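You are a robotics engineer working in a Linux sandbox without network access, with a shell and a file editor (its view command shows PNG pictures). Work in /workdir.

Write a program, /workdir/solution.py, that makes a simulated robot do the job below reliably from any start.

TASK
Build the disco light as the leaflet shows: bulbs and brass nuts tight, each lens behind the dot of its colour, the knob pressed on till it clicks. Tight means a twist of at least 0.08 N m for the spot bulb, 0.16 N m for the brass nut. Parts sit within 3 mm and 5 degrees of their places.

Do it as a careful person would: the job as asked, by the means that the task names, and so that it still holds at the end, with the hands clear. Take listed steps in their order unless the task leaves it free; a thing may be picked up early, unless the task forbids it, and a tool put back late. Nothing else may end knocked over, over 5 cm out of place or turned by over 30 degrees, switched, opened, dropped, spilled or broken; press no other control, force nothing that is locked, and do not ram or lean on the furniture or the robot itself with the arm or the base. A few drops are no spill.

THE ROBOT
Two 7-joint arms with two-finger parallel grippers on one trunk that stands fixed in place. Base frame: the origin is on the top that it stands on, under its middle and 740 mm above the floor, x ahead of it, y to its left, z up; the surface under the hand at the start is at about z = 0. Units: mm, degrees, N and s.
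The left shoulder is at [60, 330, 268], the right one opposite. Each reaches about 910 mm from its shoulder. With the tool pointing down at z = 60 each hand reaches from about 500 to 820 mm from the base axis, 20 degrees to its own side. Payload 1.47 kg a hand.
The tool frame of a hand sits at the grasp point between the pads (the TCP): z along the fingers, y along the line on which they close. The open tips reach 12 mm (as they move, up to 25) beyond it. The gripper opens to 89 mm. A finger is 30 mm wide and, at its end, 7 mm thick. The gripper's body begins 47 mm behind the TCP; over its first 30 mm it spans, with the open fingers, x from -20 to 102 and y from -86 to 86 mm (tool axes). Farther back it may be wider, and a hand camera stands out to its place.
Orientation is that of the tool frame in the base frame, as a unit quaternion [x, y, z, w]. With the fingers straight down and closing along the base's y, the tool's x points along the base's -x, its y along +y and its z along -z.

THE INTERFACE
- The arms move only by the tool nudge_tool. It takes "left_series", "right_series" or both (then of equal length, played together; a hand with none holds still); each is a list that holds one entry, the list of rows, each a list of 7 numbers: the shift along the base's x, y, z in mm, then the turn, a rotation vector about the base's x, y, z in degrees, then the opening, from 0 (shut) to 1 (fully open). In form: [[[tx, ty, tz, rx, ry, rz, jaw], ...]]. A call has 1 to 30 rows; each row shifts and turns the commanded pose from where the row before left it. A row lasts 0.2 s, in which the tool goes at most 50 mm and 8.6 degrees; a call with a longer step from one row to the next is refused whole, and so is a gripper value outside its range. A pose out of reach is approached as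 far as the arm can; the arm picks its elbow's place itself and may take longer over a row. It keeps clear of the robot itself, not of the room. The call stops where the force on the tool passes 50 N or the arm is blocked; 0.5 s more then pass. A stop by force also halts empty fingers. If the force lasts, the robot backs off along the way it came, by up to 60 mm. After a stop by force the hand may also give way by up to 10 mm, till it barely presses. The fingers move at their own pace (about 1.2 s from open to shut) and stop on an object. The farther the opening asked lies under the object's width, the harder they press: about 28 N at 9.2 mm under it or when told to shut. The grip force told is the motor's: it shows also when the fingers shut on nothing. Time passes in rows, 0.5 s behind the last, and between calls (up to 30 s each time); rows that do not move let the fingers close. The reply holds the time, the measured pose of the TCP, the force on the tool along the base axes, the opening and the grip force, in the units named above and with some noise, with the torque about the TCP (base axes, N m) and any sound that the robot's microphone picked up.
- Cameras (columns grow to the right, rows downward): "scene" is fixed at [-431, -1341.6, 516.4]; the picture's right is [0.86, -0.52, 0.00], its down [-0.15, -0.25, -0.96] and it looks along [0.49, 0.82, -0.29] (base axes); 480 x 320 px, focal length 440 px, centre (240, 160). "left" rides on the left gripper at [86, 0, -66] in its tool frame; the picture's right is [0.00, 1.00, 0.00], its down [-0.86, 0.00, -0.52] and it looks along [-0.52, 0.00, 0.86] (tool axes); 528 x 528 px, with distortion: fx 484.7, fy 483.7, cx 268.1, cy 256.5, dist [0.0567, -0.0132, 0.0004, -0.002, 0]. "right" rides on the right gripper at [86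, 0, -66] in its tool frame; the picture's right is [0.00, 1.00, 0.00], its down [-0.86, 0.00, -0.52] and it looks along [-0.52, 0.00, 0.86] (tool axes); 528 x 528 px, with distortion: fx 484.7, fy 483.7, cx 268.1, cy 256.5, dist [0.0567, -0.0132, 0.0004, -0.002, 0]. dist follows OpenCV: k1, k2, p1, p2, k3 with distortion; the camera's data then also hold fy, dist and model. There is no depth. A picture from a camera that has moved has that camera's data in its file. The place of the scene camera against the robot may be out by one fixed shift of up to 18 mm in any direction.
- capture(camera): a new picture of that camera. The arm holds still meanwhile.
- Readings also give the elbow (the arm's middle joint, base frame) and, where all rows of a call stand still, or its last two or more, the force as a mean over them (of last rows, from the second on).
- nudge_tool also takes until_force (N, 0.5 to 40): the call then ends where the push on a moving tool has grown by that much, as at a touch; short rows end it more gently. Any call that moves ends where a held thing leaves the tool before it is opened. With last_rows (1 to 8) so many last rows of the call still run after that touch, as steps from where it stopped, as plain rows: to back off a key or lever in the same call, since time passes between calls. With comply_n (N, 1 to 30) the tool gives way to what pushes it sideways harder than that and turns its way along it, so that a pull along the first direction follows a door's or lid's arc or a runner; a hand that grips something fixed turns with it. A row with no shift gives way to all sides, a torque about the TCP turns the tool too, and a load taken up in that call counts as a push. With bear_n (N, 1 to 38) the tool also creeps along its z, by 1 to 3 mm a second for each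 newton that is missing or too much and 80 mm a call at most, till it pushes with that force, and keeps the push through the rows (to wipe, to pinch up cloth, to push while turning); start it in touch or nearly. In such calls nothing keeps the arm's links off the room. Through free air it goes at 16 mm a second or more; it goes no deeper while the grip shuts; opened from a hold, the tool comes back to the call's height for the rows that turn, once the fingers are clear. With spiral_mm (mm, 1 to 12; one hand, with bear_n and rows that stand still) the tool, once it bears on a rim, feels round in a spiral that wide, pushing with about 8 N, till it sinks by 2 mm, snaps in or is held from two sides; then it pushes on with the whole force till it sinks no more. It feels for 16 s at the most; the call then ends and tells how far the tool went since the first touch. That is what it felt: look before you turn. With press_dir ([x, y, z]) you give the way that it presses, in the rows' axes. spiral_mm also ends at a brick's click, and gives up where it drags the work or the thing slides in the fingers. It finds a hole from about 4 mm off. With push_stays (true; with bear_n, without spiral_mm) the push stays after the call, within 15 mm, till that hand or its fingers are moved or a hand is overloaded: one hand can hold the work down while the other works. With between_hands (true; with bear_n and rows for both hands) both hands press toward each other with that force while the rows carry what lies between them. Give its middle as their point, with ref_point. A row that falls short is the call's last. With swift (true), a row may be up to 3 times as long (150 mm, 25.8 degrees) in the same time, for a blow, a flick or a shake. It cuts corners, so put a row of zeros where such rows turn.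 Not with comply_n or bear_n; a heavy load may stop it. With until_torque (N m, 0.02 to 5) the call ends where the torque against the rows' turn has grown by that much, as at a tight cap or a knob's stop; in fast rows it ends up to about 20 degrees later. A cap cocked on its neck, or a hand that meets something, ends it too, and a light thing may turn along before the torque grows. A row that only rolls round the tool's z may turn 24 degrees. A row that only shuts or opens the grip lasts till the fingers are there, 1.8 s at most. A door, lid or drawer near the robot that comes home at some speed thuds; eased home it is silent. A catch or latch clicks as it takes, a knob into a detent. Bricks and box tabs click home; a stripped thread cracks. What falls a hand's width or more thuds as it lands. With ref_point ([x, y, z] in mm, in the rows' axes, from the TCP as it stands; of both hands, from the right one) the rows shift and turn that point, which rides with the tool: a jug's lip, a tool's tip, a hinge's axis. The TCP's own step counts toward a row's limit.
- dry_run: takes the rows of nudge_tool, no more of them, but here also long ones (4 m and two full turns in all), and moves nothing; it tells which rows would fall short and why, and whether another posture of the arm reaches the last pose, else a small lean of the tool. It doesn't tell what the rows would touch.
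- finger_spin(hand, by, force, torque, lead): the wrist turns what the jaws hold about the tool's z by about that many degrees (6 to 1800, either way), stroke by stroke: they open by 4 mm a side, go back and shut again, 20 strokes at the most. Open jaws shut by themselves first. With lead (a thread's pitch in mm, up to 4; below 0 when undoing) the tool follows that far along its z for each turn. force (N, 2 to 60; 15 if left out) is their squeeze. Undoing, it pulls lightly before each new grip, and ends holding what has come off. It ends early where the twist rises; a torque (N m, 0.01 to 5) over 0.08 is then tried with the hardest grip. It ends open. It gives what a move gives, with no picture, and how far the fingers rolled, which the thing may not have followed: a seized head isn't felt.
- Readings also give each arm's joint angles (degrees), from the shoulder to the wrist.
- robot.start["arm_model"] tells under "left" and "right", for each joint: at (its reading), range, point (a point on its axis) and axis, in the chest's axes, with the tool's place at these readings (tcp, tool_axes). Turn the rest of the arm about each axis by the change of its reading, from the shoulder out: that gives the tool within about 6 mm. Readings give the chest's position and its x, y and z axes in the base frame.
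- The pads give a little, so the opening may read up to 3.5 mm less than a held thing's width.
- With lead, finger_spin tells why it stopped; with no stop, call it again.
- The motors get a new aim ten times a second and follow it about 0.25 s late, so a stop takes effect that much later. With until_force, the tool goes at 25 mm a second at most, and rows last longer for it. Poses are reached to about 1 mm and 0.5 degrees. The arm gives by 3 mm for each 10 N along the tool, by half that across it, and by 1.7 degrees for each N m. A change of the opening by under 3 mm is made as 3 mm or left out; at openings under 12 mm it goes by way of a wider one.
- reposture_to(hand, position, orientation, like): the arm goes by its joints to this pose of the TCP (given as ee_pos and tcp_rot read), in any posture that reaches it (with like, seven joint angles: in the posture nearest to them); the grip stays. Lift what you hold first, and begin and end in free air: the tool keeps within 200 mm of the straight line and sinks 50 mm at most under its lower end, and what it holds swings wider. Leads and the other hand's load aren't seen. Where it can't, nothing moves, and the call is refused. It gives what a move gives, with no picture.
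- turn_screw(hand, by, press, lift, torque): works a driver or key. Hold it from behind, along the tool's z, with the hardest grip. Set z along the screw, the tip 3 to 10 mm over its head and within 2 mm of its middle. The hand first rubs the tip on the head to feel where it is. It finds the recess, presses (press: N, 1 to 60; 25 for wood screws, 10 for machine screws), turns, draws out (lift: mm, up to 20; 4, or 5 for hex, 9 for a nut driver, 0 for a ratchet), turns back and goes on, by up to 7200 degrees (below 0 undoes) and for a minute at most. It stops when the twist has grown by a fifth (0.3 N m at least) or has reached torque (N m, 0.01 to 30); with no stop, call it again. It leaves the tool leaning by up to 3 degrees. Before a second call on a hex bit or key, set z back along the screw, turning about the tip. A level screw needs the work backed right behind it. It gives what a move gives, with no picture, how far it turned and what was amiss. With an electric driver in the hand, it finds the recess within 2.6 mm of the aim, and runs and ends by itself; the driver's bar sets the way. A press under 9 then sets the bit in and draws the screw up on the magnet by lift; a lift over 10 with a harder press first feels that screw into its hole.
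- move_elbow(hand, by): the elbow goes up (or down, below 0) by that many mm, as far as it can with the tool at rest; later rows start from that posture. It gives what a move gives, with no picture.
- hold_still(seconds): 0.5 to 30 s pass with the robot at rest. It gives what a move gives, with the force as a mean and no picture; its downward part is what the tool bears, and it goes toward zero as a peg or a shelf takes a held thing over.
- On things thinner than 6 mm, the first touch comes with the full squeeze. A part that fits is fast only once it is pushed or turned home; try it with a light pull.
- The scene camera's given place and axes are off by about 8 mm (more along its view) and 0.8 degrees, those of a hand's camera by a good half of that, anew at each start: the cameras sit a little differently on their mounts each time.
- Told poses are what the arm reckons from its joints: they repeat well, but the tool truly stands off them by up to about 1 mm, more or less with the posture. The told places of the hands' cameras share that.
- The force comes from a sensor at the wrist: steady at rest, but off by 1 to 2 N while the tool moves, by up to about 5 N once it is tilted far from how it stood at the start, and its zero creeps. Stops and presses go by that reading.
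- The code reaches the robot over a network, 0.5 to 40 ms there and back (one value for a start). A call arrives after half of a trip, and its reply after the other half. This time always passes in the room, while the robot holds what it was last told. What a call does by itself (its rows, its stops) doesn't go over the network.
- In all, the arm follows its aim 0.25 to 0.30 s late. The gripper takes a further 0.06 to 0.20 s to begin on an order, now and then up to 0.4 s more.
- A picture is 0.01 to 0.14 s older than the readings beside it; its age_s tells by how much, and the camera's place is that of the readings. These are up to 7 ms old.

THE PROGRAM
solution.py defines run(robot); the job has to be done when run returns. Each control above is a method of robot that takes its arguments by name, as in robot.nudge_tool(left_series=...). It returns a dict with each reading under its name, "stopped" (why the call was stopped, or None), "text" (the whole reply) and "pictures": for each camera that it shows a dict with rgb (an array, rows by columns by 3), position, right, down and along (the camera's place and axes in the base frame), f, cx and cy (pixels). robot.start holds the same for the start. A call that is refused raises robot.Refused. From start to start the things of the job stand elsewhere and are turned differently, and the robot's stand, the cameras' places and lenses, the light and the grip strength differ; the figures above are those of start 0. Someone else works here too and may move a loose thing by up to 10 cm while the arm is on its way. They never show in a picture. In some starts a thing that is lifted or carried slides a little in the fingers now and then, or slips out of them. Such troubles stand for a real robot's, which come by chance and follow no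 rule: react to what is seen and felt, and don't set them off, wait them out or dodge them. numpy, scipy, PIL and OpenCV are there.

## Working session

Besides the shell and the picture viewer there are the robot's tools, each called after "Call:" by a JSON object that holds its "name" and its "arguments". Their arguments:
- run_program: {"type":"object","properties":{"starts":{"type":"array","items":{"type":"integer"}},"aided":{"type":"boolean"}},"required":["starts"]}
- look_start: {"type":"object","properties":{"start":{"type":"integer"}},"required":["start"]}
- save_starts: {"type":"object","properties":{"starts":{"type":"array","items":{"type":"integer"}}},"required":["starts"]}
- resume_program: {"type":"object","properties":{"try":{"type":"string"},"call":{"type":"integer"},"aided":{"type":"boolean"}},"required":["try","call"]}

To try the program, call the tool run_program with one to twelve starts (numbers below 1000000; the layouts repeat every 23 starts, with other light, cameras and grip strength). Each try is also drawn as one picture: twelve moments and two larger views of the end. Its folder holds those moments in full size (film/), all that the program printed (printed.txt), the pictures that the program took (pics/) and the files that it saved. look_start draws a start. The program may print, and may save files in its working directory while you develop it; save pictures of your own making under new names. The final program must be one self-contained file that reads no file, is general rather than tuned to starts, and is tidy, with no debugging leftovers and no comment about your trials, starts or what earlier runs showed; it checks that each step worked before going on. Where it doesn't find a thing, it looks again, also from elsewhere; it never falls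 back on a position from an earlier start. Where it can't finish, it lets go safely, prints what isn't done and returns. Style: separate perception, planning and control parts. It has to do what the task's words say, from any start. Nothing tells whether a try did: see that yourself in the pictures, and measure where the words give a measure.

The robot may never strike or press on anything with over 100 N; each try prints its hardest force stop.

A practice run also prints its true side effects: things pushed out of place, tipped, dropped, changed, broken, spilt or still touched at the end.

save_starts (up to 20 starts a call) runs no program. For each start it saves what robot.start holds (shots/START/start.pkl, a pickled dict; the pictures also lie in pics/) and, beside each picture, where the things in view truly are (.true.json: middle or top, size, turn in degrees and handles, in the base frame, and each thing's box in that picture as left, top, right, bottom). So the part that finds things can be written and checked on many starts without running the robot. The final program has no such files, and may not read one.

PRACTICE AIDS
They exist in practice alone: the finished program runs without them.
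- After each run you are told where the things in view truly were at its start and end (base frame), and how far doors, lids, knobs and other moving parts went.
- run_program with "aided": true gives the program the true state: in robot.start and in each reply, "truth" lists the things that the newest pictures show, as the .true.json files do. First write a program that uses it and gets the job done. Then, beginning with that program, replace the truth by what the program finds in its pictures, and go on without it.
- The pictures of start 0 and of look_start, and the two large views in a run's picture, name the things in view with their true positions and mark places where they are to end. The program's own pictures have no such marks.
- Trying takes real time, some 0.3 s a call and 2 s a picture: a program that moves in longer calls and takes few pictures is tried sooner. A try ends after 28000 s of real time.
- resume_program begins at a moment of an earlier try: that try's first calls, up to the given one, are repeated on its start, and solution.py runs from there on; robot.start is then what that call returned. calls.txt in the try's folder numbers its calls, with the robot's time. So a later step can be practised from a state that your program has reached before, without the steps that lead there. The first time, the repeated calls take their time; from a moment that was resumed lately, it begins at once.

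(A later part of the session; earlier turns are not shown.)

```bash
cd /workdir && cat src/d_kin.py
```

```text
# ======================================================================================
# Planning
# ======================================================================================


class Kinematics:
    """One arm's joints, from the robot's own arm model. Postures keep the elbow on top."""

    JOINT_MARGIN = np.array([10, 25, 10, 0.8, 10, 10, 12])
    STRAIGHTEST_ELBOW = 28.0

    def __init__(self, model, chest):
        self.reading = np.array(model['at'], float)
        self.range = np.array(model['range'], float)
        self.points = np.array(model['point'], float) + chest
        self.axes = np.array(model['axis'], float)
        self.axes /= np.linalg.norm(self.axes, axis=1, keepdims=True)
        self.tool = Pose(np.array(model['tcp']) + chest,
                         Rotation.from_matrix(np.array(model['tool_axes']).T).as_matrix())

    def chain(self, joints):
        """The tool's pose, and a point and the direction of each joint axis."""
        moved, points, axes = Pose(np.zeros(3)), [], []
        for point, axis, angle in zip(self.points, self.axes, joints - self.reading):
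            points.append(moved(point))
            axes.append(moved.axes @ axis)
            about = turn(axis * angle)
            moved = moved * Pose(point - about @ point, about)
        return moved * self.tool, np.array(points), np.array(axes)

    def tool_pose(self, joints):
        return self.chain(joints)[0]

    def posture(self, pose):
        """Joint angles that reach the pose with room to spare, or None."""
        swing = bearing(pose([0, 0, -245]) - self.points[0]) * np.sign(self.axes[0, 2])
        joints = np.array([swing, -10, 0, 125, 0, 70, 0], float)
        wrong = self.tool_pose(joints).axes.T @ pose.axes
        roll = np.degrees(np.arctan2(wrong[1, 0] - wrong[0, 1], wrong[0, 0] + wrong[1, 1]))
        joints[6] = roll * np.sign(self.axes[6] @ self.tool.axes[:, 2])
        for _ in range(30):
            tool, points, axes = self.chain(joints)
            error = np.r_[(pose.place - tool.place) / 300, np.radians(turn_vector(pose.axes @ tool.axes.T))]
            jacobian = np.r_[np.cross(axes, tool.place - points).T / 300, axes.T]
            inverse = jacobian.T @ np.linalg.inv(jacobian @ jacobian.T + 1e-4 * np.eye(6))
            untwist = -np.radians(joints) * (0, 0, 0.7, 0, 0.2, 0, 0)
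            step = np.degrees(inverse @ (error - jacobian @ untwist) + untwist)
            joints += step * min(1.0, 25 / max(np.abs(step).max(), 1e-9))
            if np.abs(step).max() < 0.1:
                break
        joints[6] = wrapped(joints[6])
        inside = np.minimum(joints - self.range[:, 0], self.range[:, 1] - joints) > self.JOINT_MARGIN
        if np.abs(error).max() < 3e-3 and inside.all() and joints[3] > self.STRAIGHTEST_ELBOW:
            return joints
        return None


# ---- Where to look from ----

ABOVE_ALL = 400.0  # a height at which the hands pass over everything on the bench
LEFT_PARKED = Pose(LEFT_COLUMN + yawed(10) @ (180, 0, 430), tool_axes(190))
RIGHT_PARKED = Pose(COLUMN + yawed(-85) @ (330, 0, ABOVE_ALL), tool_axes(95))


def camera_pose(target, distance, heading, steepness):
    """Tool pose whose camera looks at target along heading, that steeply downward."""
    axes = tool_axes(heading, 58.92 - steepness)
    eye = np.asarray(target, float) - distance * axes @ CAMERA_MOUNT.axes[:, 2]
    return Pose(eye - axes @ CAMERA_MOUNT.place, axes)


def survey_poses(shift=0):
    """Poses whose pictures together cover the bench within reach."""
    near = [(swing + shift, 250, 500, 72) for swing in (-85, -50, -15, 20, 55, 90)]
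    far = [(swing + shift, 520, 500, 86) for swing in (65, 35, 5, -25, -55)]
    return [camera_pose(COLUMN + yawed(swing) @ (radius, 0, 0), distance, swing + 180, steepness)
            for swing, radius, distance, steepness in near + far]


def over(spot, height, roll=0):
    """Fingers down over the spot, or as near to it as the arm comfortably gets."""
    swing = bearing(spot - COLUMN)
    radius = np.clip(flat_distance(spot, COLUMN), 250, 570)
    return Pose(COLUMN + yawed(swing) @ (radius, 0, height), tool_axes(swing + 180 + roll))


def calibration_poses(case):
    return ([over(case((along, 0, 0)), 320, roll) for along, roll in ((-80, -110), (80, 0), (-40, 110))]
            + [over(case.place, 215, roll) for roll in (120, 40, -40, -120)])


# ---- Keeping clear ----

@dataclass
class Solid:
    """An obstacle: a box with these half sizes, widened by a radius round its z and by a skin all round."""
    pose: Pose
    half: tuple
    radius: float = 0.0
    skin: float = 0.0

    def distance(self, points):
        x, y, cap = (np.abs((points - self.pose.place) @ self.pose.axes) - self.half).T
        side = np.hypot(np.maximum(x, 0), np.maximum(y, 0)) + np.minimum(np.maximum(x, y), 0) - self.radius
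        return np.hypot(np.maximum(side, 0), np.maximum(cap, 0)) + np.minimum(np.maximum(side, cap), 0) - self.skin


def pillar(place, radius, top, bottom=-50.0):
    return Solid(Pose((*place[:2], (top + bottom) / 2)), (0, 0, (top - bottom) / 2), radius)


BENCH_AND_ROBOT = [
    Solid(Pose((0, 0, -100)), (2000, 2000, 100)),
    pillar((0, 0), 50, 80), Solid(Pose((-30, 0, 90)), (96, 29, 12)),
    Solid(Pose((-22, 0, 100), turn((0, -13, 0))) * Pose((0, 0, 350)), (24, 17, 350), 12),
    Solid(Pose(COLUMN + (17, 0, 64.5)), (0, 0, 9.5), skin=67),  # the room that the robot keeps round its arm's foot
    Solid(Pose(COLUMN + (7, 0, 176.5)), (0, 0, 123.5), skin=64),
    Solid(Pose(LEFT_COLUMN + 400 * UP, yawed(LEFT_PARKED.yaw)), (0, 62, 200), 87),
    pillar(LEFT_PARKED.place, 115, 700, LEFT_PARKED.place[2] - 25),
    *(pillar(column, radius, top) for column in (COLUMN, LEFT_COLUMN) for radius, top in ((48, 160), (65, 14)))]
LOOSE_THINGS = Solid(Pose((0, 0, 0)), (2000, 2000, 80))  # the layer in which they stand, wherever they are moved to


def part_solids(part):
    solids = []
    for piece in part.kind.shape.pieces:
        middle, half = (piece.max(axis=0) + piece.min(axis=0)) / 2, np.ptp(piece, axis=0) / 2
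        radius = half[0] * (part.kind is not PLATE)
        solids.append(Solid(part.pose * Pose(middle), half - (radius, radius, 0), radius))
    return solids


def obstacles(bench, but=None):
    """Everything that the working hand has to keep clear of, but for one loose part or the part on one seat."""
    solids = BENCH_AND_ROBOT + [pillar(hole, 36, 26) for hole in bench.bulb_holes]
    if bench.leaflet:
        solids.append(Solid(bench.leaflet * Pose((0, 0, 0), turn((-27, 0, 0))) * Pose((0, 48, 150)), (214, 52, 152)))
    if bench.case:
        solids.append(Solid(bench.case, (155, 65, CASE_TOP)))
        solids += [pillar(bench.case((x, LAMP_Y, 0)), 23, 64) for x in LAMP_X]
        solids += [pillar(bench.case((x, LAMP_Y, 0)), radius, top)
                   for x in POST_X for radius, top in ((6, 129), (3, 147))]
        solids += [solid for part in bench.parts(but) for solid in part_solids(part)]
    return solids


def surface(pieces, spacing):
    """Points about that far apart on the faces of convex pieces."""
    points = []
    for piece in pieces:
        for a, b, c in piece[ConvexHull(piece).simplices]:
            count = int(max(np.linalg.norm([a - b, b - c, c - a], axis=1)) / spacing) + 1
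            u, v = np.dstack(np.meshgrid(*[np.linspace(0, 1, count + 1)] * 2)).reshape(-1, 2).T
            points.append((a + np.outer(u, b - a) + np.outer(v, c - a))[u + v < 1.001])
    points = np.vstack(points)
    _, kept = np.unique(np.round(points / spacing), axis=0, return_index=True)
    return np.vstack([points[kept], *(piece for piece in pieces if len(piece) <= 12)])


@lru_cache(maxsize=None)
def hand_surface(opening):
    return np.vstack([surface(finger_pieces(opening), 6), surface(BODY_PIECES, 14)])


@lru_cache(maxsize=None)
def part_surface(kind):
    return surface(kind.shape.pieces, 8)


def tool_points(opening, held=None):
    """The surface of the hand and of the part that it holds, in the tool's frame."""
    hand = hand_surface(round(opening))
    return np.vstack([hand, held.pose(part_surface(held.kind))]) if held else hand


def clearances(solids, points, poses):
    """How near the points of the tool come to each solid over these poses."""
    placed = np.vstack([pose(points) for pose in poses])
    return np.array([solid.distance(placed).min() for solid in solids])


def backed(pose, distance):
    return pose.changed((0, 0, -distance, 0, 0, 0))


def detours(start, goal):
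    """Poses high over the bench by way of which the hand may get round something."""
    swings = [bearing(end.place - COLUMN) for end in (start, goal)]
    rolls = [wrapped(end.yaw - swing) for end, swing in zip((start, goal), swings)] + [-80, 80]
    for height, radius, share, roll in itertools.product((280, ABOVE_ALL), (210, 300), (0.5, 0.9, 0.1), rolls):
        swing = swings[0] + share * (swings[1] - swings[0])
        yield Pose(COLUMN + yawed(swing) @ (radius, 0, height), tool_axes(swing + 180 + roll))


def route(kinematics, start, joints, goal, points, solids):
    """The lowest clear way by the joints, from behind start to behind goal: pairs of pose and posture."""
    room = np.minimum(25, np.minimum(*(clearances(solids, points, [end]) for end in (start, goal))) - 3)

    def is_free(*poses):
        return (clearances(solids, points, poses) > room).all()

    def is_open(first, last):
        postures = np.linspace(first[1], last[1], int(np.abs(last[1] - first[1]).max() / 3) + 4)[1:-1]
        return is_free(*map(kinematics.tool_pose, postures))

    def stages(poses):
        return [(pose, posture) for pose in poses if (posture := kinematics.posture(pose)) is not None]

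    def behind(end):
        return stages(itertools.takewhile(is_free, (backed(end, rise) for rise in range(40, 241, 40))))

    firsts, lasts = [(start, joints)] + behind(start), stages([goal]) + behind(goal)
    for i, j in sorted(np.ndindex(len(firsts), len(lasts)), key=lambda pair: sum(pair) + max(pair)):
        if is_open(firsts[i], lasts[j]):
            return [firsts[i], lasts[j]]
    for via in stages(filter(is_free, detours(start, goal))):
        first, last = (next((end for end in ends if is_open(end, via)), None) for ends in (firsts, lasts))
        if first and last:
            return [first, via, last]
    return None


# ---- Where the hand works ----

FINGER_GAP = 5.0  # between an open finger and the part
HOVER = 85.0  # how far back the hand looks and travels
SPIN_START, SPIN_STROKE = -80.0, 170.0  # the wrist's angles while it screws


def open_for(kind):
    return kind.width + 2 * FINGER_GAP


def grip_frame(kind, lean=0.0, offset=0.0):
    """The tool in the frame of the part that it holds. A leaning hand grips with its pads' low corners."""
    along = np.clip(0.6 * lean, -11, 11)
    axes = tool_axes(0, lean)
    height = kind.grip + (15 - abs(along)) * abs(np.sin(np.radians(lean)))
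    return Pose((offset, 0, height) - axes @ (along, 0, tip_depth(kind.width)), axes)


def press_frame(kind, lean):
    """The tool in the frame of a part on whose top its shut finger tips stand."""
    axes = tool_axes(0, lean)
    return Pose(kind.size[2] * UP - axes @ (14 * np.sign(lean), 0, tip_depth(0)), axes)


def turning_frames(kind, tilt):
    """Ways to take a part that lies at this tilt and to set it down nearer to upright.

    Each is a cost, the tool in the part's frame, and the part in a frame on the bench under where it is set down.
    """
    width = 2 * kind.size[0]
    for swing, lean, side in itertools.product((90, 72), (20, 30, 40, 50), (0, 180)):
        lying, turned = (Pose((0, 0, 0), attitude(each, 0)) for each in (tilt, max(tilt - swing, 74 * (kind is BULB))))
        lying, turned = (pose.raised(-pose(part_surface(kind))[:, 2].min()) for pose in (lying, turned))
        turned = turned.shifted(-turned(kind.middle) * (1, 1, 0))
        axes = tool_axes(0, tilt - lean) @ yawed(side)
        for depth, along in itertools.product((16, 10, 6, 3, 1, -1), (0, 4, -4, 8, -8)):
            grip = Pose(kind.waist - axes @ (along, 0, tip_depth(width) - depth), axes)
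            if all((pose * grip)(tool_points(width))[:, 2].min() > 1 for pose in (lying, turned)):
                yield 0.3 * turned.tilt - 2 * depth, grip, turned
                break


def grip_rise(kind):
    """How far the fingers have to rise from their grip to be clear of the part."""
    return max(kind.size[2] - kind.grip + 8, 30)


@dataclass(eq=False)
class Station:
    """Where the hand works on a part, and the way down to there: from hover by above to low."""
    base: Pose  # of the part
    grip: Pose  # the tool in the part's frame
    opening: float
    rise: float
    slanted: bool = False  # the last stretch goes along the fingers, not straight down
    part: Part = None  # the loose one that is taken there
    spin: float = 0.0  # of the grip round the part's axis
    cost: float = 0.0
    sequel: 'Station' = None  # where the part is to go from here

    @property
    def low(self):
        return self.base * spun(self.spin) * self.grip

    @property
    def above(self):
        low = self.low
        return backed(low, -self.rise / low.axes[2, 2]) if self.slanted else low.raised(self.rise)

    @property
    def hover(self):
        return backed(self.above, HOVER)


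class Planner:
    """Chooses stations and routes for the working hand among the things that are known."""

    def __init__(self, bench, kinematics):
        self.bench, self.kinematics = bench, kinematics
        self.shunned = []  # poses of the tool that the arm has set out for in vain

    def route(self, start, joints, goal, opening, held=None, but=None):
        solids = obstacles(self.bench, but) + [LOOSE_THINGS]
        return route(self.kinematics, start, joints, goal, tool_points(opening, held), solids)

    def poses_round(self, spot):
        """Poses from which the camera sees the spot closely, from as many sides as the arm manages."""
        solids = obstacles(self.bench) + [LOOSE_THINGS, pillar(spot, 60, spot[2] + 40)]
        sides = [[camera_pose(spot, distance, bearing(COLUMN - spot) + side, steepness)
                  for distance in (250, 310, 380) for steepness in (52, 64, 78, 90)] for side in range(-150, 180, 60)]
        poses = [next((pose for pose in side if clearances(solids, tool_points(FULL_OPENING), [pose]).min() > 20
                       and self.kinematics.posture(pose) is not None), None) for side in sides]
        return [pose for pose in poses if pose]

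    def cost(self, station, solids, screwed=0.0):
        """How awkward the station is, if the hand is to screw that far down there; None if it cannot be done."""
        low = station.low
        askew = abs(low.axes[2, 1])
        if low.axes[2, 2] > -0.4 or askew > 0.35:
            return None
        poses = [low, station.above, station.hover]
        if screwed:
            poses += [low.changed((0, 0, screwed, 0, 0, roll)) for roll in np.linspace(0, SPIN_STROKE, 8)]
        postures = []
        for pose in poses[:4] + poses[4:][-1:]:
            postures.append(self.kinematics.posture(pose))
            if postures[-1] is None:
                return None
        if screwed and postures[0][6] > 0:
            return None
        near = [solid for solid in solids if solid.distance(low.place[None])[0] < 300]
        room = clearances(near, tool_points(station.opening), poses)
        if room.min() < 1.0:
            return None
        wrist = abs(postures[0][6] - SPIN_START * bool(screwed))
        folded = max(max(posture[3] for posture in postures) - 175, 0)
        shunned = sum(np.linalg.norm(pose.place - low.place) < 20
                      and np.linalg.norm(turn_vector(pose.axes @ low.axes.T)) < 5 for pose in self.shunned)
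        cramped = (0.1 * np.maximum(14 - room, 0) ** 2 + 2 * np.maximum(5 - room, 0) ** 2).sum()
        return float(cramped + (wrist / 50) ** 2 + folded ** 2 + 100 * (askew + shunned))

    def options(self, kind, station, but=None, **cost_options):
        """The station at those spins at which it can be done, the easiest first."""
        solids = obstacles(self.bench, but)
        spins = [replace(station, spin=spin) for spin in kind.turns]
        return sorted((replace(each, cost=each.cost + cost) for each in spins
                       if (cost := self.cost(each, solids, **cost_options)) is not None), key=attrgetter('cost'))

    def for_placing(self, seat, grip):
        kind = seat.kind
        base = self.bench.case * seat.pose(kind.seated)
        return self.options(kind, Station(base, grip, open_for(kind), kind.depth + 8))

    def for_pressing(self, seat):
        kind, base = seat.kind, self.bench.case * self.bench.fitted[seat]
        stations = [Station(base, press_frame(kind, lean), 0, 10, cost=0.4 * abs(lean)) for lean in (0, 15, -15, 30, -30)]
        return sorted((each for station in stations for each in self.options(kind, station, seat)),
                      key=attrgetter('cost'))

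    def for_screwing(self, seat):
        kind, pose = seat.kind, self.bench.fitted[seat]
        station = Station(self.bench.case * pose, grip_frame(kind), open_for(kind) + 8, grip_rise(kind))
        return self.options(kind, station, seat, screwed=max(pose.place[2] - kind.home, 1))

    def passable(self, picks):
        """Those of the easiest stations at loose parts from which there is a clear way on to their sequels."""
        return (pick for pick in sorted(picks, key=lambda pick: pick.cost + pick.sequel.cost)[:12]
                if self.route(pick.hover, self.kinematics.posture(pick.hover), pick.sequel.hover, pick.opening,
                              Part(pick.part.kind, pick.grip.inverse()), pick.part))

    def for_taking(self, seat):
        """Stations at the loose parts from which one can be put on the seat."""
        kind, picks = seat.kind, []
        for lean, offset, lift in kind.grips:
            cost = 0.4 * abs(lean) + 45 * abs(offset) / kind.size[0] + 20 * lift
            if any(pick.cost + pick.sequel.cost < cost for pick in picks):
                continue
            grip = grip_frame(kind, lean, offset).raised(lift)
            for place in self.for_placing(seat, grip)[:1]:
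                for part in filter(attrgetter('is_ready'), self.bench.stock(kind)):
                    station = Station(part.pose, grip, open_for(kind), grip_rise(kind), kind is not BULB, part,
                                      cost=cost, sequel=place)
                    picks += self.options(kind, station, part)[:4]
        return self.passable(picks)

    def for_turning(self, part):
        """Stations at a fallen part from which it can be set down on a bare spot, nearer to upright."""
        kind, picks = part.kind, []
        opening = 2 * (kind.size[0] + FINGER_GAP)
        spots = sorted(self.bench.bare, key=lambda spot: flat_distance(spot, part.middle)
                       + 3 * abs(flat_distance(spot, COLUMN) - 380))[:8]
        for cost, grip, turned in turning_frames(kind, part.pose.tilt):
            takes = self.options(kind, Station(part.pose, grip, opening, 45, True, part, cost=cost), part)[:3]
            places = (self.options(kind, Station(Pose(spot), turned * grip, opening, 30, True), part) for spot in spots)
            for place in next(filter(None, places), [])[:1] if takes else []:
                picks += [replace(take, sequel=place) for take in takes]
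        return self.passable(picks)
```

```bash
cd /workdir && cat src/e_control.py src/f_job.py
```

```text
# ======================================================================================
# Control
# ======================================================================================

SQUEEZE = 11.0  # how far under a part's width the fingers are sent
TOUCH = 5.0  # the push that counts as a touch
STILL = np.zeros(6)


class Setback(Exception):
    """A step did not work out."""


class Refusal(Setback):
    """The robot would not make a move."""


def need(success, trouble):
    if not success:
        raise Setback(trouble)
    return success


def row_between(start, end):
    return np.r_[end.place - start.place, turn_vector(end.axes @ start.axes.T)]


class Arm:
    """Moves one arm and its fingers, and keeps what the robot last told of them."""

    def __init__(self, robot, hand):
        self.robot, self.hand = robot, hand
        self.reply = robot.start
        self.kinematics = Kinematics(robot.start['arm_model'][hand], np.array(robot.start['chest position']))
        self.aim = self.pose
        self.opening = FULL_OPENING
        self.held = None  # the part in the fingers, with its pose in the tool's frame
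        self.way_out = []  # (direction, height) of the stretches that lead back into free air, the last one first
        self.sounds = ''

    def reading(self, name):
        return self.reply[f'{self.hand}_{name}']

    @property
    def pose(self):
        return Pose(self.reading('ee_pos'), Rotation.from_quat(self.reading('tcp_rot')).as_matrix())

    @property
    def joints(self):
        return np.array(self.reading('joint angles'), float)

    @property
    def width(self):
        return float(self.reading('gripper_width'))

    def _ask(self, control, **arguments):
        try:
            return getattr(self.robot, control)(**arguments)
        except self.robot.Refused as refusal:
            raise Refusal(f'the robot refused a move: {refusal}') from refusal

    def _act(self, control, aim=None, **arguments):
        """Run a control; gives why it was stopped. Rows count from the aim, which the readings scatter round."""
        self.reply = self._ask(control, **arguments)
        self.sounds += str(self.reply.get('heard') or '')
        stopped = str(self.reply['stopped'] or '')
        if aim and not stopped and np.linalg.norm(aim.place - self.pose.place) > 6:
            stopped = 'the arm fell short'
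        self.aim = between(aim, self.pose, 0.3) if aim and not stopped else self.pose
        if self.held and (self.width < self.opening + SQUEEZE - 4 or 'left the tool' in stopped):
            kind, self.held = self.held.kind, None
            raise Setback(f'the {kind.name} slipped out of the fingers')
        return stopped

    def _series(self, rows):
        return {f'{self.hand}_series': [[[*map(float, row), self.opening / FULL_OPENING] for row in rows]]}

    def _glide(self, target, step, **options):
        start, whole = self.aim, row_between(self.aim, target)
        count = int(np.ceil(max(np.linalg.norm(whole[:3]) / step, np.linalg.norm(whole[3:]) / 7)))
        for done in range(0, count if np.abs(whole).max() > 0.25 else 0, 30):
            rows = min(30, count - done)
            aim = between(start, target, (done + rows) / count)
            if stopped := self._act('nudge_tool', aim, **self._series([whole / count] * rows), **options):
                return stopped
        return ''

    def reaches(self, poses):
        """Whether the robot reckons that the tool can go straight from pose to pose."""
        rows = [row_between(*pair) for pair in zip([self.aim, *poses], poses)]
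        return 'fall short' not in self._ask('dry_run', **self._series(rows))['text']

    def move(self, target):
        """Go straight to the target, through free air."""
        need(not self._glide(target, 30), 'the hand was stopped on its way')

    def feel(self, target, step=2.0):
        """Go gently toward the target; True at a touch."""
        stopped = self._glide(target, step, until_force=TOUCH)
        need(not stopped or 'force' in stopped, 'the hand was stopped on its way')
        return bool(stopped)

    def descend(self, start, end, step=5.0):
        """Feel the way down from start to end, and note the way back; True at a touch."""
        self.move(start)
        self.way_out.append((start.place - end.place, start.place[2]))
        return self.feel(end, step)

    def withdraw(self, keep=0):
        """Go back the way that the hand came down, but for its first `keep` stretches."""
        while len(self.way_out) > keep:
            direction, height = self.way_out[-1]
            self.move(self.aim.shifted(direction * max(height - self.aim.place[2], 0) / direction[2]))
            self.way_out.pop()

    def swing(self, goal, joints):
        """Go by the joints, in short legs. A leg that the robot finds no way for is gone in straight pieces."""
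        postures = np.linspace(self.joints, joints, int(abs(joints[0] - self.joints[0]) / 50) + 2)
        for pose, start, end in zip([*map(self.kinematics.tool_pose, postures[1:-1]), goal], postures, postures[1:]):
            try:
                need(not self._act('reposture_to', pose, hand=self.hand, position=pose.place.tolist(), like=end.tolist(),
                                   orientation=Rotation.from_matrix(pose.axes).as_quat().tolist()),
                     'the arm was stopped on its way')
            except Refusal:
                for piece in [*map(self.kinematics.tool_pose, np.linspace(start, end, 7)[1:-1]), pose]:
                    self.move(piece)

    def open_to(self, opening):
        self.held, self.opening = None, float(np.clip(opening, 0, FULL_OPENING))
        self._act('nudge_tool', self.aim, **self._series([STILL]))

    def clasp(self, width):
        """Shut the fingers on a part of this width; False if they do not meet one."""
        self.open_to(width - SQUEEZE)
        return abs(self.width - width) < 3

    def press(self, force):
        """Push straight down for a while, then ease off."""
        self._act('nudge_tool', **self._series([STILL] * 15), bear_n=force, press_dir=[0, 0, -1])
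        self._act('nudge_tool', **self._series([np.r_[UP * 0.2 * force, 0, 0, 0]] * 2))

    def seek_hole(self, radius):
        """Press down what the fingers hold and feel round with it till it sinks."""
        self._act('nudge_tool', **self._series([STILL] * 5), bear_n=10, spiral_mm=radius, press_dir=[0, 0, -1])

    def screw(self, kind, degrees):
        """Screw the part that stands between the fingers; gives how far they rolled and whether it came tight."""
        stopped = self._act('finger_spin', hand=self.hand, by=degrees, force=15, torque=kind.torque, lead=kind.pitch)
        rolled = self.reply.get('fingers rolled', 0)
        self.open_to(open_for(kind))
        slipping = rolled < degrees / 2 and re.search(r'slip, at about ([\d.]+)', stopped)
        return rolled, 'rose to the torque' in stopped or bool(slipping) and float(slipping[1]) > 0.8 * kind.torque

    def picture(self):
        return self._ask('capture', camera=self.hand)['pictures'][self.hand]


# ======================================================================================
# The job
# ======================================================================================

ATTEMPTS = 6  # at one step
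SUSPECTS = 4  # that are looked at closely for one missing part
SCREW_RUN = 720  # degrees after which the arm takes up its posture afresh


class Builder:
    """Does the leaflet's steps with the right arm; the left one only gets out of the way."""

    def __init__(self, robot):
        self.arm, self.left_arm = Arm(robot, 'right'), Arm(robot, 'left')
        self.camera, self.bench = Camera(), Bench()
        self.planner = Planner(self.bench, self.arm.kinematics)
        self.todo = seats_in_order(LENS_COLOURS)
        self.survey_shifts = itertools.cycle((0, 7, -7, 4, -4))
        self.origin = None  # the station at which the held part was taken
        self.rolled = Counter()  # how far the part on each seat has been screwed

    # ---- Getting about and looking ----

    def travel(self, goal):
        arm = self.arm
        arm.withdraw()
        way = need(self.planner.route(arm.aim, arm.joints, goal, arm.width, arm.held), 'there is no clear way')
        arm.move(way[0][0])
        for stage in way[1:]:
            arm.swing(*stage)
        arm.move(goal)

    def go_over(self, options):
        """Travel to the easiest of the stations that the arm really gets down to; options() lists them."""
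        arm = self.arm
        for _ in range(ATTEMPTS):
            station = next((each for each in options()
                            if self.planner.route(arm.aim, arm.joints, each.hover, arm.width, arm.held)), None)
            need(station, 'the hand cannot get there')
            self.planner.shunned.append(station.low)
            self.travel(station.hover)
            if arm.reaches([station.above, station.low]):
                self.planner.shunned.pop()
                return station
        raise Setback('the arm does not reach there')

    def look(self):
        return View(self.arm.picture(), self.arm.pose.place, self.arm.width, self.camera)

    def look_from(self, poses):
        views = []
        for pose in poses:
            self.travel(pose)
            if self.arm.opening < FULL_OPENING:
                self.arm.open_to(FULL_OPENING)
            views.append(self.look())
        return views

    def make_room(self):
        for arm in (self.arm, self.left_arm):
            arm.move(Pose((*arm.aim.place[:2], ABOVE_ALL), arm.aim.axes))
        self.left_arm.swing(LEFT_PARKED, self.left_arm.kinematics.posture(LEFT_PARKED))

    def survey(self):
        """Look over the whole bench: for the case, the leaflet, the seat in work and the loose parts."""
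        bench, camera = self.bench, self.camera
        views = self.look_from(survey_poses(next(self.survey_shifts)))
        if not camera.is_calibrated:
            camera.learn_colour(views)
        need(bench.find_case(views), 'the case is not to be seen')
        bench.find_leaflet(views)
        need(bench.leaflet, 'the leaflet is not to be seen')
        bench.bare = bare_spots(views)
        if camera.is_calibrated:
            bench.check_seat(views, self.todo[0])
            bench.check_stock(views)
        else:
            views += self.look_from(calibration_poses(bench.case))
            bench.case = calibrate(camera, views, bench.case)
            need(camera.is_calibrated, 'the case does not look as it should')
            self.todo = seats_in_order(bench.dot_colours(views))
            bench.take_stock(views, [seat.kind for seat in self.todo])
        for kind, count in Counter(seat.kind for seat in self.todo if seat not in bench.fitted).items():
            suspects = bench.suspects(views, kind)[:SUSPECTS] if len(bench.stock(kind)) < count else []
            for rough in suspects:
                if len(bench.stock(kind)) < count:
                    self.inspect(kind, rough, views)

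    def inspect(self, kind, rough, far_views=()):
        """Look from all sides at what may be a part that has been moved or has fallen."""
        views = self.look_from(self.planner.poses_round(rough.place))
        self.bench.identify([*views, *far_views] if len(views) < 4 or kind is PLATE else views, kind, rough)

    # ---- Moving a part ----

    def fetch(self, kind, options):
        arm, bench = self.arm, self.bench
        arm.open_to(open_for(kind))
        station = self.go_over(options)
        part = station.part
        if station.opening != arm.opening:
            arm.open_to(station.opening)
        for stretch in (attrgetter('hover', 'above'), attrgetter('above', 'low')):
            need(bench.track_part(self.look(), part), f'the {kind.name} is not where it was')
            station.base = part.pose
            need(not arm.descend(*stretch(station)), f'the hand met something on its way to the {kind.name}')
        need(arm.clasp(station.opening - 2 * FINGER_GAP), f'the fingers missed the {kind.name}')
        bench.loose.remove(part)
        self.origin = station
        arm.held = Part(kind, station.grip.inverse())
        arm.held.pose = first_hold(self.look(), arm.held)
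        arm.withdraw()

    def lay_down(self, station):
        """Lower the held part till it bears, and let go."""
        arm = self.arm
        self.travel(station.hover)
        if not arm.descend(station.hover, station.above):
            arm.descend(station.above, station.low.raised(-8), step=2)
        arm.open_to(station.opening)
        arm.withdraw()

    def make_ready(self, kind):
        """Turn a fallen part over, a quarter turn at a time, till there is one that can be put on."""
        for _ in range(ATTEMPTS):
            parts = need(self.bench.stock(kind), f'the {kind.name} is not to be seen')
            if any(part.is_ready for part in parts):
                return
            self.fetch(kind, lambda: self.planner.for_turning(parts[0]))
            self.lay_down(self.origin.sequel)
            self.inspect(kind, self.origin.sequel.base * Pose(kind.size[0] * UP))
        raise Setback(f'the {kind.name} cannot be stood up')

    def aim_again(self, seat, station):
        """Correct the station by a picture of the held part and the case; False if the case is not there."""
        view, held = self.look(), self.arm.held
        held.pose = present_hold(view, held) or held.pose
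        is_there = self.bench.track_case(view, seat, held)
        station.base, station.grip = self.bench.case * seat.pose(seat.kind.seated), held.pose.inverse()
        return is_there

    def set_down(self, station, spiral=3):
        """Lower the held part by feel; True if it comes to bear at the height where it belongs."""
        arm = self.arm

        def is_down():
            return -4 < (arm.pose * arm.held.pose).place[2] - station.base.place[2] < arm.held.kind.slack

        touched = arm.descend(station.above, station.low.raised(-5), step=2)
        if touched and not is_down():
            arm.seek_hole(spiral)
        return touched and is_down()

    def put_on(self, seat):
        arm, kind = self.arm, seat.kind
        station = self.go_over(lambda: self.planner.for_placing(seat, arm.held.pose.inverse()))
        need(self.aim_again(seat, station), 'the case is not where it was')
        need(not arm.descend(station.hover, station.above), f'the {kind.name} met something over the case')
        for spiral in (3, 5, 7):
            self.aim_again(seat, station)
            if self.set_down(station, spiral):
                break
            arm.withdraw(1)
        else:
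            raise Setback(f'the {kind.name} does not go on')
        self.bench.fitted[seat], self.rolled[seat] = seat.pose(kind.seated), 0
        arm.open_to(open_for(kind))
        arm.withdraw()

    # ---- Making it fast ----

    def press_home(self, seat):
        arm = self.arm
        arm.open_to(0)
        station = self.go_over(lambda: self.planner.for_pressing(seat))
        need(not arm.descend(station.hover, station.above)
             and arm.descend(station.above, station.low.raised(-6), step=2), 'the fingers missed the knob')
        for force in (20, 30):
            if 'snap' not in arm.sounds:
                arm.press(force)
        arm.withdraw()
        need('snap' in arm.sounds, 'the knob did not click')

    def screw_down(self, seat):
        arm, kind = self.arm, seat.kind
        due, tight = 360 * (kind.seated - kind.home) / kind.pitch, False
        while not tight:
            need(self.rolled[seat] < 2 * due, f'the {kind.name} does not come tight')
            self.bench.fitted[seat] = seat.pose(np.interp(self.rolled[seat], (0, due), (kind.seated, kind.home)))
            arm.open_to(open_for(kind))
            station = self.go_over(lambda: self.planner.for_screwing(seat))
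            need(not arm.descend(station.hover, station.above) and not arm.descend(station.above, station.low),
                 f'the hand met something on its way to the {kind.name}')
            rolled, tight = arm.screw(kind, SCREW_RUN)
            self.rolled[seat] += rolled
            need(rolled or tight, f'the {kind.name} cannot be turned')
            arm.withdraw()
        need(self.rolled[seat] > 0.7 * due, f'the {kind.name} sticks before it is down')

    # ---- All together ----

    def fit_part(self, seat):
        bench, kind = self.bench, seat.kind
        is_new = seat not in bench.fitted
        if is_new:
            self.make_ready(kind)
            self.fetch(kind, lambda: self.planner.for_taking(seat))
            self.put_on(seat)
        if kind is KNOB:
            self.press_home(seat)
        if kind.torque:
            self.screw_down(seat)
        bench.fitted[seat] = seat.pose(kind.home)
        need(not is_new or bench.shows_on(self.look(), seat), f'the {kind.name} does not show in its place')

    def free_hand(self):
        arm = self.arm
        if arm.held:
            self.lay_down(self.origin)
        elif arm.way_out:
            arm.open_to(max(arm.opening, open_for(self.todo[0].kind)))
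        arm.withdraw()

    def build(self):
        """Work through the seats. After a setback the hand is freed and the bench is surveyed afresh."""
        self.make_room()
        setbacks = 0
        while self.todo:
            try:
                self.free_hand()
                self.survey()
                while self.todo:
                    self.fit_part(self.todo[0])
                    del self.todo[0]
                    setbacks = 0
            except Setback:
                setbacks += 1
                if setbacks == ATTEMPTS:
                    raise

    def stand_down(self):
        self.free_hand()
        self.travel(RIGHT_PARKED)


def run(robot):
    builder = Builder(robot)
    for step in (builder.build, builder.stand_down):
        try:
            step()
        except Setback as setback:
            print('Stopped:', setback)
    if builder.todo:
        print('Not done:', ', '.join(seat.kind.name for seat in builder.todo))
```

```bash
cd /workdir && cat dev_log.py dev_drop.py dev_drop1.py dev.py build.py ed.py; ls runs | tail -40
```

```text
# ---- dev logging ----
import pickle, time, traceback, sys
np.set_printoptions(precision=2,suppress=True,linewidth=200)
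LOG=[]; CALLS=[]; BUILDER=[None]
TRUE_NAME={'knob':'speed knob','bulb':'spot bulb','barrel':'lamp barrel','nut':'brass nut'}
def _stack():
    return '>'.join(f.name for f in traceback.extract_stack() if f.filename==__file__ and f.name not in('_fit_part','fit_part','_init','need','run','_run','build','_stack','_watch','call','_rows','_look','_act','_ask','_glide','_go','<lambda>','<genexpr>','<listcomp>','picture'))
class Spy:
    def __init__(s,r): s.r=r; s.start=r.start; s.Refused=r.Refused; s.n=0; s.truth=None
    def __getattr__(s,name):
        def call(**kw):
            try: rep=getattr(s.r,name)(**kw)
            except s.r.Refused as e:
                s.n+=1; CALLS.append(f'{s.n} {name} {_stack()} REFUSED {e} {kw}'); print(CALLS[-1][:400]); raise
            s.n+=1
            if name=='capture':
                s.truth=rep.get('truth'); CALLS.append(f'{s.n} capture {_stack()}')
            elif name=='dry_run':
                CALLS.append(f'{s.n} dry {_stack()} {rep["text"][:200]}')
                if 'fall short' in rep['text']: print('!',CALLS[-1])
            else:
                h='left' if kw.get('hand')=='left' or 'left_series' in kw else 'right'
                ex={k:v for k,v in rep.items() if k in('heard','fingers rolled','strokes')}
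                CALLS.append(f"{s.n} t={rep['t']} {name[:5]} {_stack()} p={rep[h+'_ee_pos']} F={rep[h+'_ft_force']} w={rep[h+'_gripper_width']} g={rep[h+'_grasp_force']} q={np.round(rep[h+'_joint angles']).astype(int).tolist()} {ex or ''} {rep['stopped'] or ''}")
                if (rep['stopped'] and 'changed by as much' not in rep['stopped'] and 'rose to the torque' not in rep['stopped'] and 'it sank and bears' not in rep['stopped']) or (rep.get('heard') and rep.get('heard')!='snap'): print('!',CALLS[-1])
            return rep
        return call
_look0=Builder.look
def _look(self):
    v=_look0(self); b=self.bench; BUILDER[0]=self
    P=lambda p: None if p is None else (p.place,p.axes)
    v.n=self.arm.robot.n
    LOG.append(dict(n=v.n,tag=_stack(),p=self.arm.pose.place,R=self.arm.pose.axes,w=self.arm.width,truth=self.arm.robot.truth,mount=P(self.camera.mount),colour=self.camera.bench_colour,
        holes=b.bulb_holes,case=P(b.case),leaflet=P(b.leaflet),held=self.arm.held and (self.arm.held.kind.name,P(self.arm.held.pose)),seat=self.todo and (self.todo[0].kind.name,self.todo[0].x,self.todo[0].y),loose=[(p.kind.name,P(p.pose)) for p in b.loose],fitted=[(s.kind.name,s.x,s.y,P(p)) for s,p in b.fitted.items()]))
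    _watch(self,v)
    return v
_SEEN=set()
def _watch(self,v):
    T=self.arm.robot.truth or []; b=self.bench
    def near(part,pose):
        c=pose((0,0,part.kind.size[2]/2)); ts=[t for t in T if t['name']==TRUE_NAME.get(part.kind.name,part.kind.name)]
        return c,min(ts,key=lambda t:np.linalg.norm(np.array(t['centre'])-c),default=None)
    if self.arm.held:
        pose=self.arm.pose*self.arm.held.pose; c,t=near(self.arm.held,pose)
        if t:
            d=self.arm.pose.axes.T@(np.array(t['centre'])-c)
            CALLS.append(f'     held off {d} tilt {t["tilt"]} vs {pose.tilt:.0f}')
            if np.abs(d).max()>2.2 or abs(t['tilt']-pose.tilt)>2.5: print(f'   HELD call {v.n} {_stack()} off {d} tilt {t["tilt"]} vs {pose.tilt:.0f}')
    if b.case and self.camera.is_calibrated:
        for t in T:
            if t['name']=='disco light case':
                d=np.array(t['centre'])[:2]-b.case.place[:2]
                if np.abs(d).max()>2.5: print(f'   CASE off {d} call {v.n}')
    for t in T:
        key=(t['name'],*[round(x/8) for x in t['centre']])
        if not _SEEN or not b.loose: continue
        if t['name'] in [TRUE_NAME.get(p.kind.name,p.kind.name) for p in b.loose] and key not in _SEEN:
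            _SEEN.add(key)
            known=b.parts()+([Part(self.arm.held.kind,self.arm.pose*self.arm.held.pose)] if self.arm.held else [])
            dist=min(np.linalg.norm(p.pose((0,0,p.kind.size[2]/2))-t['centre']) for p in known if TRUE_NAME.get(p.kind.name,p.kind.name)==t['name'])
            if dist>6 and t['centre'][2]<55: print(f'   ASTRAY {t["name"]} {t["centre"]} tilt {t["tilt"]} by {dist:.0f} call {v.n} {_stack()}')
    _SEEN.add(0)
Builder.look=_look
_fit0=Builder.fit_part
def _fit_part(self,seat):
    CALLS.append(f'-- {seat.kind.name} x={seat.x} call {self.arm.robot.n} t={self.arm.reply["t"]} cpu={time.process_time():.0f}')
    return _fit0(self,seat)
Builder.fit_part=_fit_part
_go0=Builder.go_over
def _go(self,options):
    g=_go0(self,options); lean=np.degrees(np.arctan2(g.grip.axes[0,2],-g.grip.axes[2,2]))
    CALLS.append(f'     station {g.base.place} lean {lean:.0f} spin {g.spin} cost {g.cost:.0f}')
    if g.cost>35: print('   hard',self.todo[0].kind.name,_stack(),CALLS[-1])
    return g
Builder.go_over=_go
_hold0=present_hold
def present_hold(view,held):
    p=_hold0(view,held); d=None if p is None else row_between(Pose((0,0,0)),held.pose.inverse()*p)
    CALLS.append(f'     hold {d}')
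    if d is None or np.abs(d).max()>1.5: print(f'   hold {held.kind.name} call {view.n} {d}')
    return p
_init0=Setback.__init__
def _init(self,*a):
    _init0(self,*a); CALLS.append(f'   SETBACK {a} {_stack()} call {BUILDER[0] and BUILDER[0].arm.robot.n}'); print(CALLS[-1])
Setback.__init__=_init
_run=run
def run(robot):
    try: _run(Spy(robot))
    finally:
        print('end cpu',round(time.process_time()),'pictures',len(LOG))
        pickle.dump(LOG,open('log.pkl','wb')); open('spy.txt','w').write('\n'.join(CALLS)+'\n')

# ---- dev: forced drops ----
import random
DROP={'phase':None}
def _plan_drop(force=False,p=0.6):
    DROP['phase']=None; DROP['skip']=0
    if force or random.random()<p:
        DROP['phase'],DROP['skip']=random.choices([('fetch>withdraw',0),('fetch>withdraw',1),('put_on>go_over>travel>swing',0),('put_on>go_over>travel>swing',1),('put_on>descend>feel',0),('put_on>set_down>descend>feel',0)],[0,25,55,15,5,0])[0]
_act0=Arm._act
def _act(self,control,aim=None,**kw):
    ph=DROP['phase']
    if ph and self.held and aim is not None:
        st=_stack().replace('_build>','')
        if 'swing' in ph and st.startswith('put_on>descend'): ph=DROP['phase']='put_on>descend>feel'; DROP['skip']=0
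        if st.startswith(ph):
            if DROP['skip']: DROP['skip']-=1
            else:
                DROP['phase']=None; f=random.random(); jaw=self.opening; wide=self.held.kind.width+4
                if control=='reposture_to':
                    q0=self.joints; q1=np.array(kw['like']); K=self.kinematics
                    mid=K.tool_pose(q0+f*0.8*(q1-q0)); nxt=K.tool_pose(q0+min(f*0.8+0.3,1)*(q1-q0))
                    self.reply=self.robot.reposture_to(hand='right',position=mid.place.tolist(),orientation=Rotation.from_matrix(mid.axes).as_quat().tolist(),like=(q0+f*0.8*(q1-q0)).tolist())
                    d=nxt.place-mid.place; d*=min(1,100/np.linalg.norm(d)); d[2]=max(d[2],0)
                    rows=[[*map(float,d/3),0,0,0,wide/89]]*3
                else:
                    mid=between(self.aim,aim,f*0.9); n=4
                    rows=[[*map(float,row_between(self.aim,mid)/n),jaw/89]]*n+[[0,0,0,0,0,0,wide/89]]
                self.reply=self.robot.nudge_tool(right_series=[rows])
                print(f'DROP {self.held.kind.name} {ph} call {self.robot.n} at {self.pose.place} {self.reply.get("heard")}')
                up=[0,0,15,0,0,0,wide/89]
                self.reply=self.robot.nudge_tool(right_series=[[up,up,up]])
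                self.aim=self.pose; self.opening=wide; kind,self.held=self.held.kind,None
                raise Setback(f'the {kind.name} slipped out of the fingers')
    return _act0(self,control,aim,**kw)
Arm._act=_act
def _build(self):
    random.seed(self.arm.robot.start['right_joint angles'][0]+time.time())
    self.make_room(); self.survey(); gone=set()
    for seat in list(self.todo):
        self.todo=self.todo[self.todo.index(seat):]
        _plan_drop(force='lens' in seat.kind.name and seat.x in gone,p=0.6 if seat.kind is BARREL else 0.85)
        try:
            self.fetch(seat); self.put_on(seat)
            if seat.kind is BULB: self.screw_down(seat)
            if seat.kind is not NUT: self.bench.fitted[seat]=seat.pose(seat.kind.home)
        except Setback as e:
            DROP['phase']=None
            if seat.kind is BARREL: gone.add(seat.x)
            try:
                self.free_hand(); V=self.look_from(survey_poses(0))
            except Setback: continue
            seen={}
            for l in LOG[-11:]:
                for t in l['truth']:
                    if t['name']==TRUE_NAME.get(seat.kind.name,seat.kind.name): seen[tuple(round(x/6) for x in t['centre'])]=t
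            known=[p.pose((0,0,p.kind.size[2]/2)) for p in self.bench.parts()]+DROP.setdefault('old',[])
            for t in seen.values():
                if min(np.linalg.norm(k-t['centre']) for k in known)>6:
                    DROP['old'].append(np.array(t['centre']))
                    if t['centre'][2]<0 or (t['tilt']<5 and (t['centre'][2]>60 or random.random()<0.6)): continue
                    n0=len(LOG)
                    for p in self.planner.poses_round(np.array(t['centre'],float)):
                        try: self.look_from([p]); LOG[-1]['stray']=t
                        except Setback: pass
                    print(t['name'],t['centre'][2],t['tilt'],len(LOG)-n0,end='; ')
    self.todo=[]
Builder.build=_build
Builder.stand_down=lambda self:None
_watch=lambda *a:None
_init0=Exception.__init__
def _init(self,*a):
    _init0(self,*a); CALLS.append(f'   SETBACK {a} {_stack()}')
    
Setback.__init__=_init

_print=print
def print(*a,**k):
    if k or a[0]=='end cpu': _print(*a,**k)
import glob,pickle,time,sys,json,os
for _f in sorted(glob.glob('/workdir/src/*.py')): exec(compile(open(_f).read(),_f,'exec'))
from mos import mosaic
np.set_printoptions(precision=2,suppress=True,linewidth=190)
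KINDS={k.name:k for k in (KNOB,BULB,BARREL,PLATE,NUT,*LENSES.values())}
TRUE={'speed knob':KNOB,'brass nut':NUT,'spot bulb':BULB,'lamp barrel':BARREL,'front plate':PLATE,**{c+' lens':LENSES[c] for c in LENS_COLOURS}}
def PP(p): return None if p is None else Pose(*p)
def bench_of(l):
    b=Bench(); b.case=PP(l['case']); b.leaflet=PP(l['leaflet']); b.loose=[Part(KINDS[n],PP(p)) for n,p in l['loose']]
    b.fitted={Seat(KINDS[n],x,y):PP(p) for n,x,y,p in l['fitted']}; b.bulb_holes=l.get('holes') or [p.pose.place for p in b.loose if p.kind is BULB]
    return b
def loadrun(path,fresh=False):
    """views of a logged run; each has .n .tag .truth .log"""
    path=path if os.path.exists(path) else 'runs/'+path
    log=pickle.load(open(path+'/log.pkl','rb')); cam=Camera(); V=[]
    files=[f for f in sorted(glob.glob(path+'/pics/*_right.png'),key=lambda f:int(os.path.basename(f).split('_')[0])) if not os.path.basename(f).startswith('000')]
    files=files[len(files)-len(log):]
    for l,f in zip(log,files):
        pic=json.load(open(f[:-3]+'json')); pic['rgb']=cv2.imread(f)[...,::-1]
        v=View(pic,l['p'],l['w'],cam); v.n=l['n']; v.tag=l['tag']; v.truth=l.get('truth') or []; v.log=l; v.file=f; V.append(v)
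        v.held=l['held'] and Part(KINDS[l['held'][0]],PP(l['held'][1]))
    if not fresh: cam.mount=PP(log[-1]['mount']); cam.bench_colour=log[-1]['colour']
    if cam.bench_colour is None: cam.learn_colour(V[:11])
    return V,cam
def kin(s):
    st=pickle.load(open(f'shots/{s%23}/start.pkl','rb')); return Kinematics(st['arm_model']['right'],np.array(st['chest position']))
def overlay(v,shape,pose,hiding=(),scale=3,pad=14,size=None,gamma=0.7,text=''):
    e=Edges(v,shape,pose,hiding)
    if len(e.points)<3: return np.zeros((50,50,3),'u1')
    e.match(2.0)
    lo=np.maximum(e.spots.min(0)-pad,0).astype(int); hi=np.minimum(e.spots.max(0)+pad,528).astype(int)
    if size: scale=size/max(hi-lo)
    im=(255*(v.rgb[lo[1]:hi[1],lo[0]:hi[0],::-1]/255)**gamma).astype('u1'); im=cv2.resize(im,None,fx=scale,fy=scale,interpolation=cv2.INTER_CUBIC)
    ok=(np.abs(e.misses(pose))<1.2)&(e.weight>0)
    for s,o in zip(e.spots,ok): cv2.circle(im,tuple(np.round((s-lo+0.5)*scale-0.5).astype(int).tolist()),1,(255,0,255) if o else (0,255,255),-1)
    cv2.putText(im,text or str(getattr(v,'n','')),(2,12),0,0.45,(255,255,255),1)
    return im
def show(views,out='v/a.png',cols=3,scale=0.8,gamma=0.8):
    ims=[]
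    for v in views:
        im=cv2.resize((255*(v.rgb[...,::-1]/255)**gamma).astype('u1'),None,fx=scale,fy=scale,interpolation=cv2.INTER_AREA)
        cv2.putText(im,f"{v.n} {v.tag[-30:]}",(2,12),0,0.42,(0,255,255),1); ims.append(im)
    mosaic(ims,out,cols,1)
def strays(runs):
    """(run, kind, truth, close views, survey views, bench)"""
    import itertools as it
    for r in runs:
        V,cam=loadrun(r); cam.is_calibrated=True
        for key,g in it.groupby(enumerate(V),key=lambda iv:str(iv[1].log.get('stray'))):
            g=list(g)
            if key!='None':
                i=g[0][0]
                while V[i-1].log.get('stray'): i-=1
                t=g[0][1].log['stray']; yield r,TRUE[t['name']],t,[v for _,v in g],V[i-11:i],bench_of(g[0][1].log)
def crop(v,c,half,size=170):
    p=v.project(np.array(c,float)); h=half*v.focal[0]/np.linalg.norm(v.eye.place-c)
    M=np.array([[size/2/h,0,size/2-p[0]*size/2/h],[0,size/2/h,size/2-p[1]*size/2/h]])
    return cv2.warpAffine((255*(v.rgb[...,::-1]/255)**0.8).astype('u1'),M,(size,size),flags=cv2.INTER_CUBIC)
R31=sorted(os.path.basename(r) for r in glob.glob('/workdir/runs/031_*'))
import sys,glob
parts=sorted(glob.glob('src/*.py'))+sys.argv[1:]
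open('solution.py','w').write(''.join(open(p).read() for p in parts))
def sub(path, old, new, count=1):
    path='/workdir/'+path
    s=open(path).read()
    assert old in s, (path, old)
    open(path,'w').write(s.replace(old,new,count))
def cut(path, start, end, new):
    """replace from start (inclusive) to end (exclusive)"""
    path='/workdir/'+path
    s=open(path).read(); i=s.index(start); j=s.index(end,i) if end else len(s)
    open(path,'w').write(s[:i]+new+s[j:])
027_start14
027_start15
027_start16
027_start2
027_start4
027_start5
027_start6
027_start8
027_start9
028_start6
029_start23
029_start24
029_start25
029_start26
029_start28
029_start30
029_start32
029_start34
029_start35
029_start37
029_start41
029_start43
030_start23
030_start24
030_start25
030_start26
030_start28
030_start30
030_start32
030_start34
030_start35
030_start37
031_start46
031_start48
031_start50
031_start52
031_start55
031_start58
031_start61
031_start64
```

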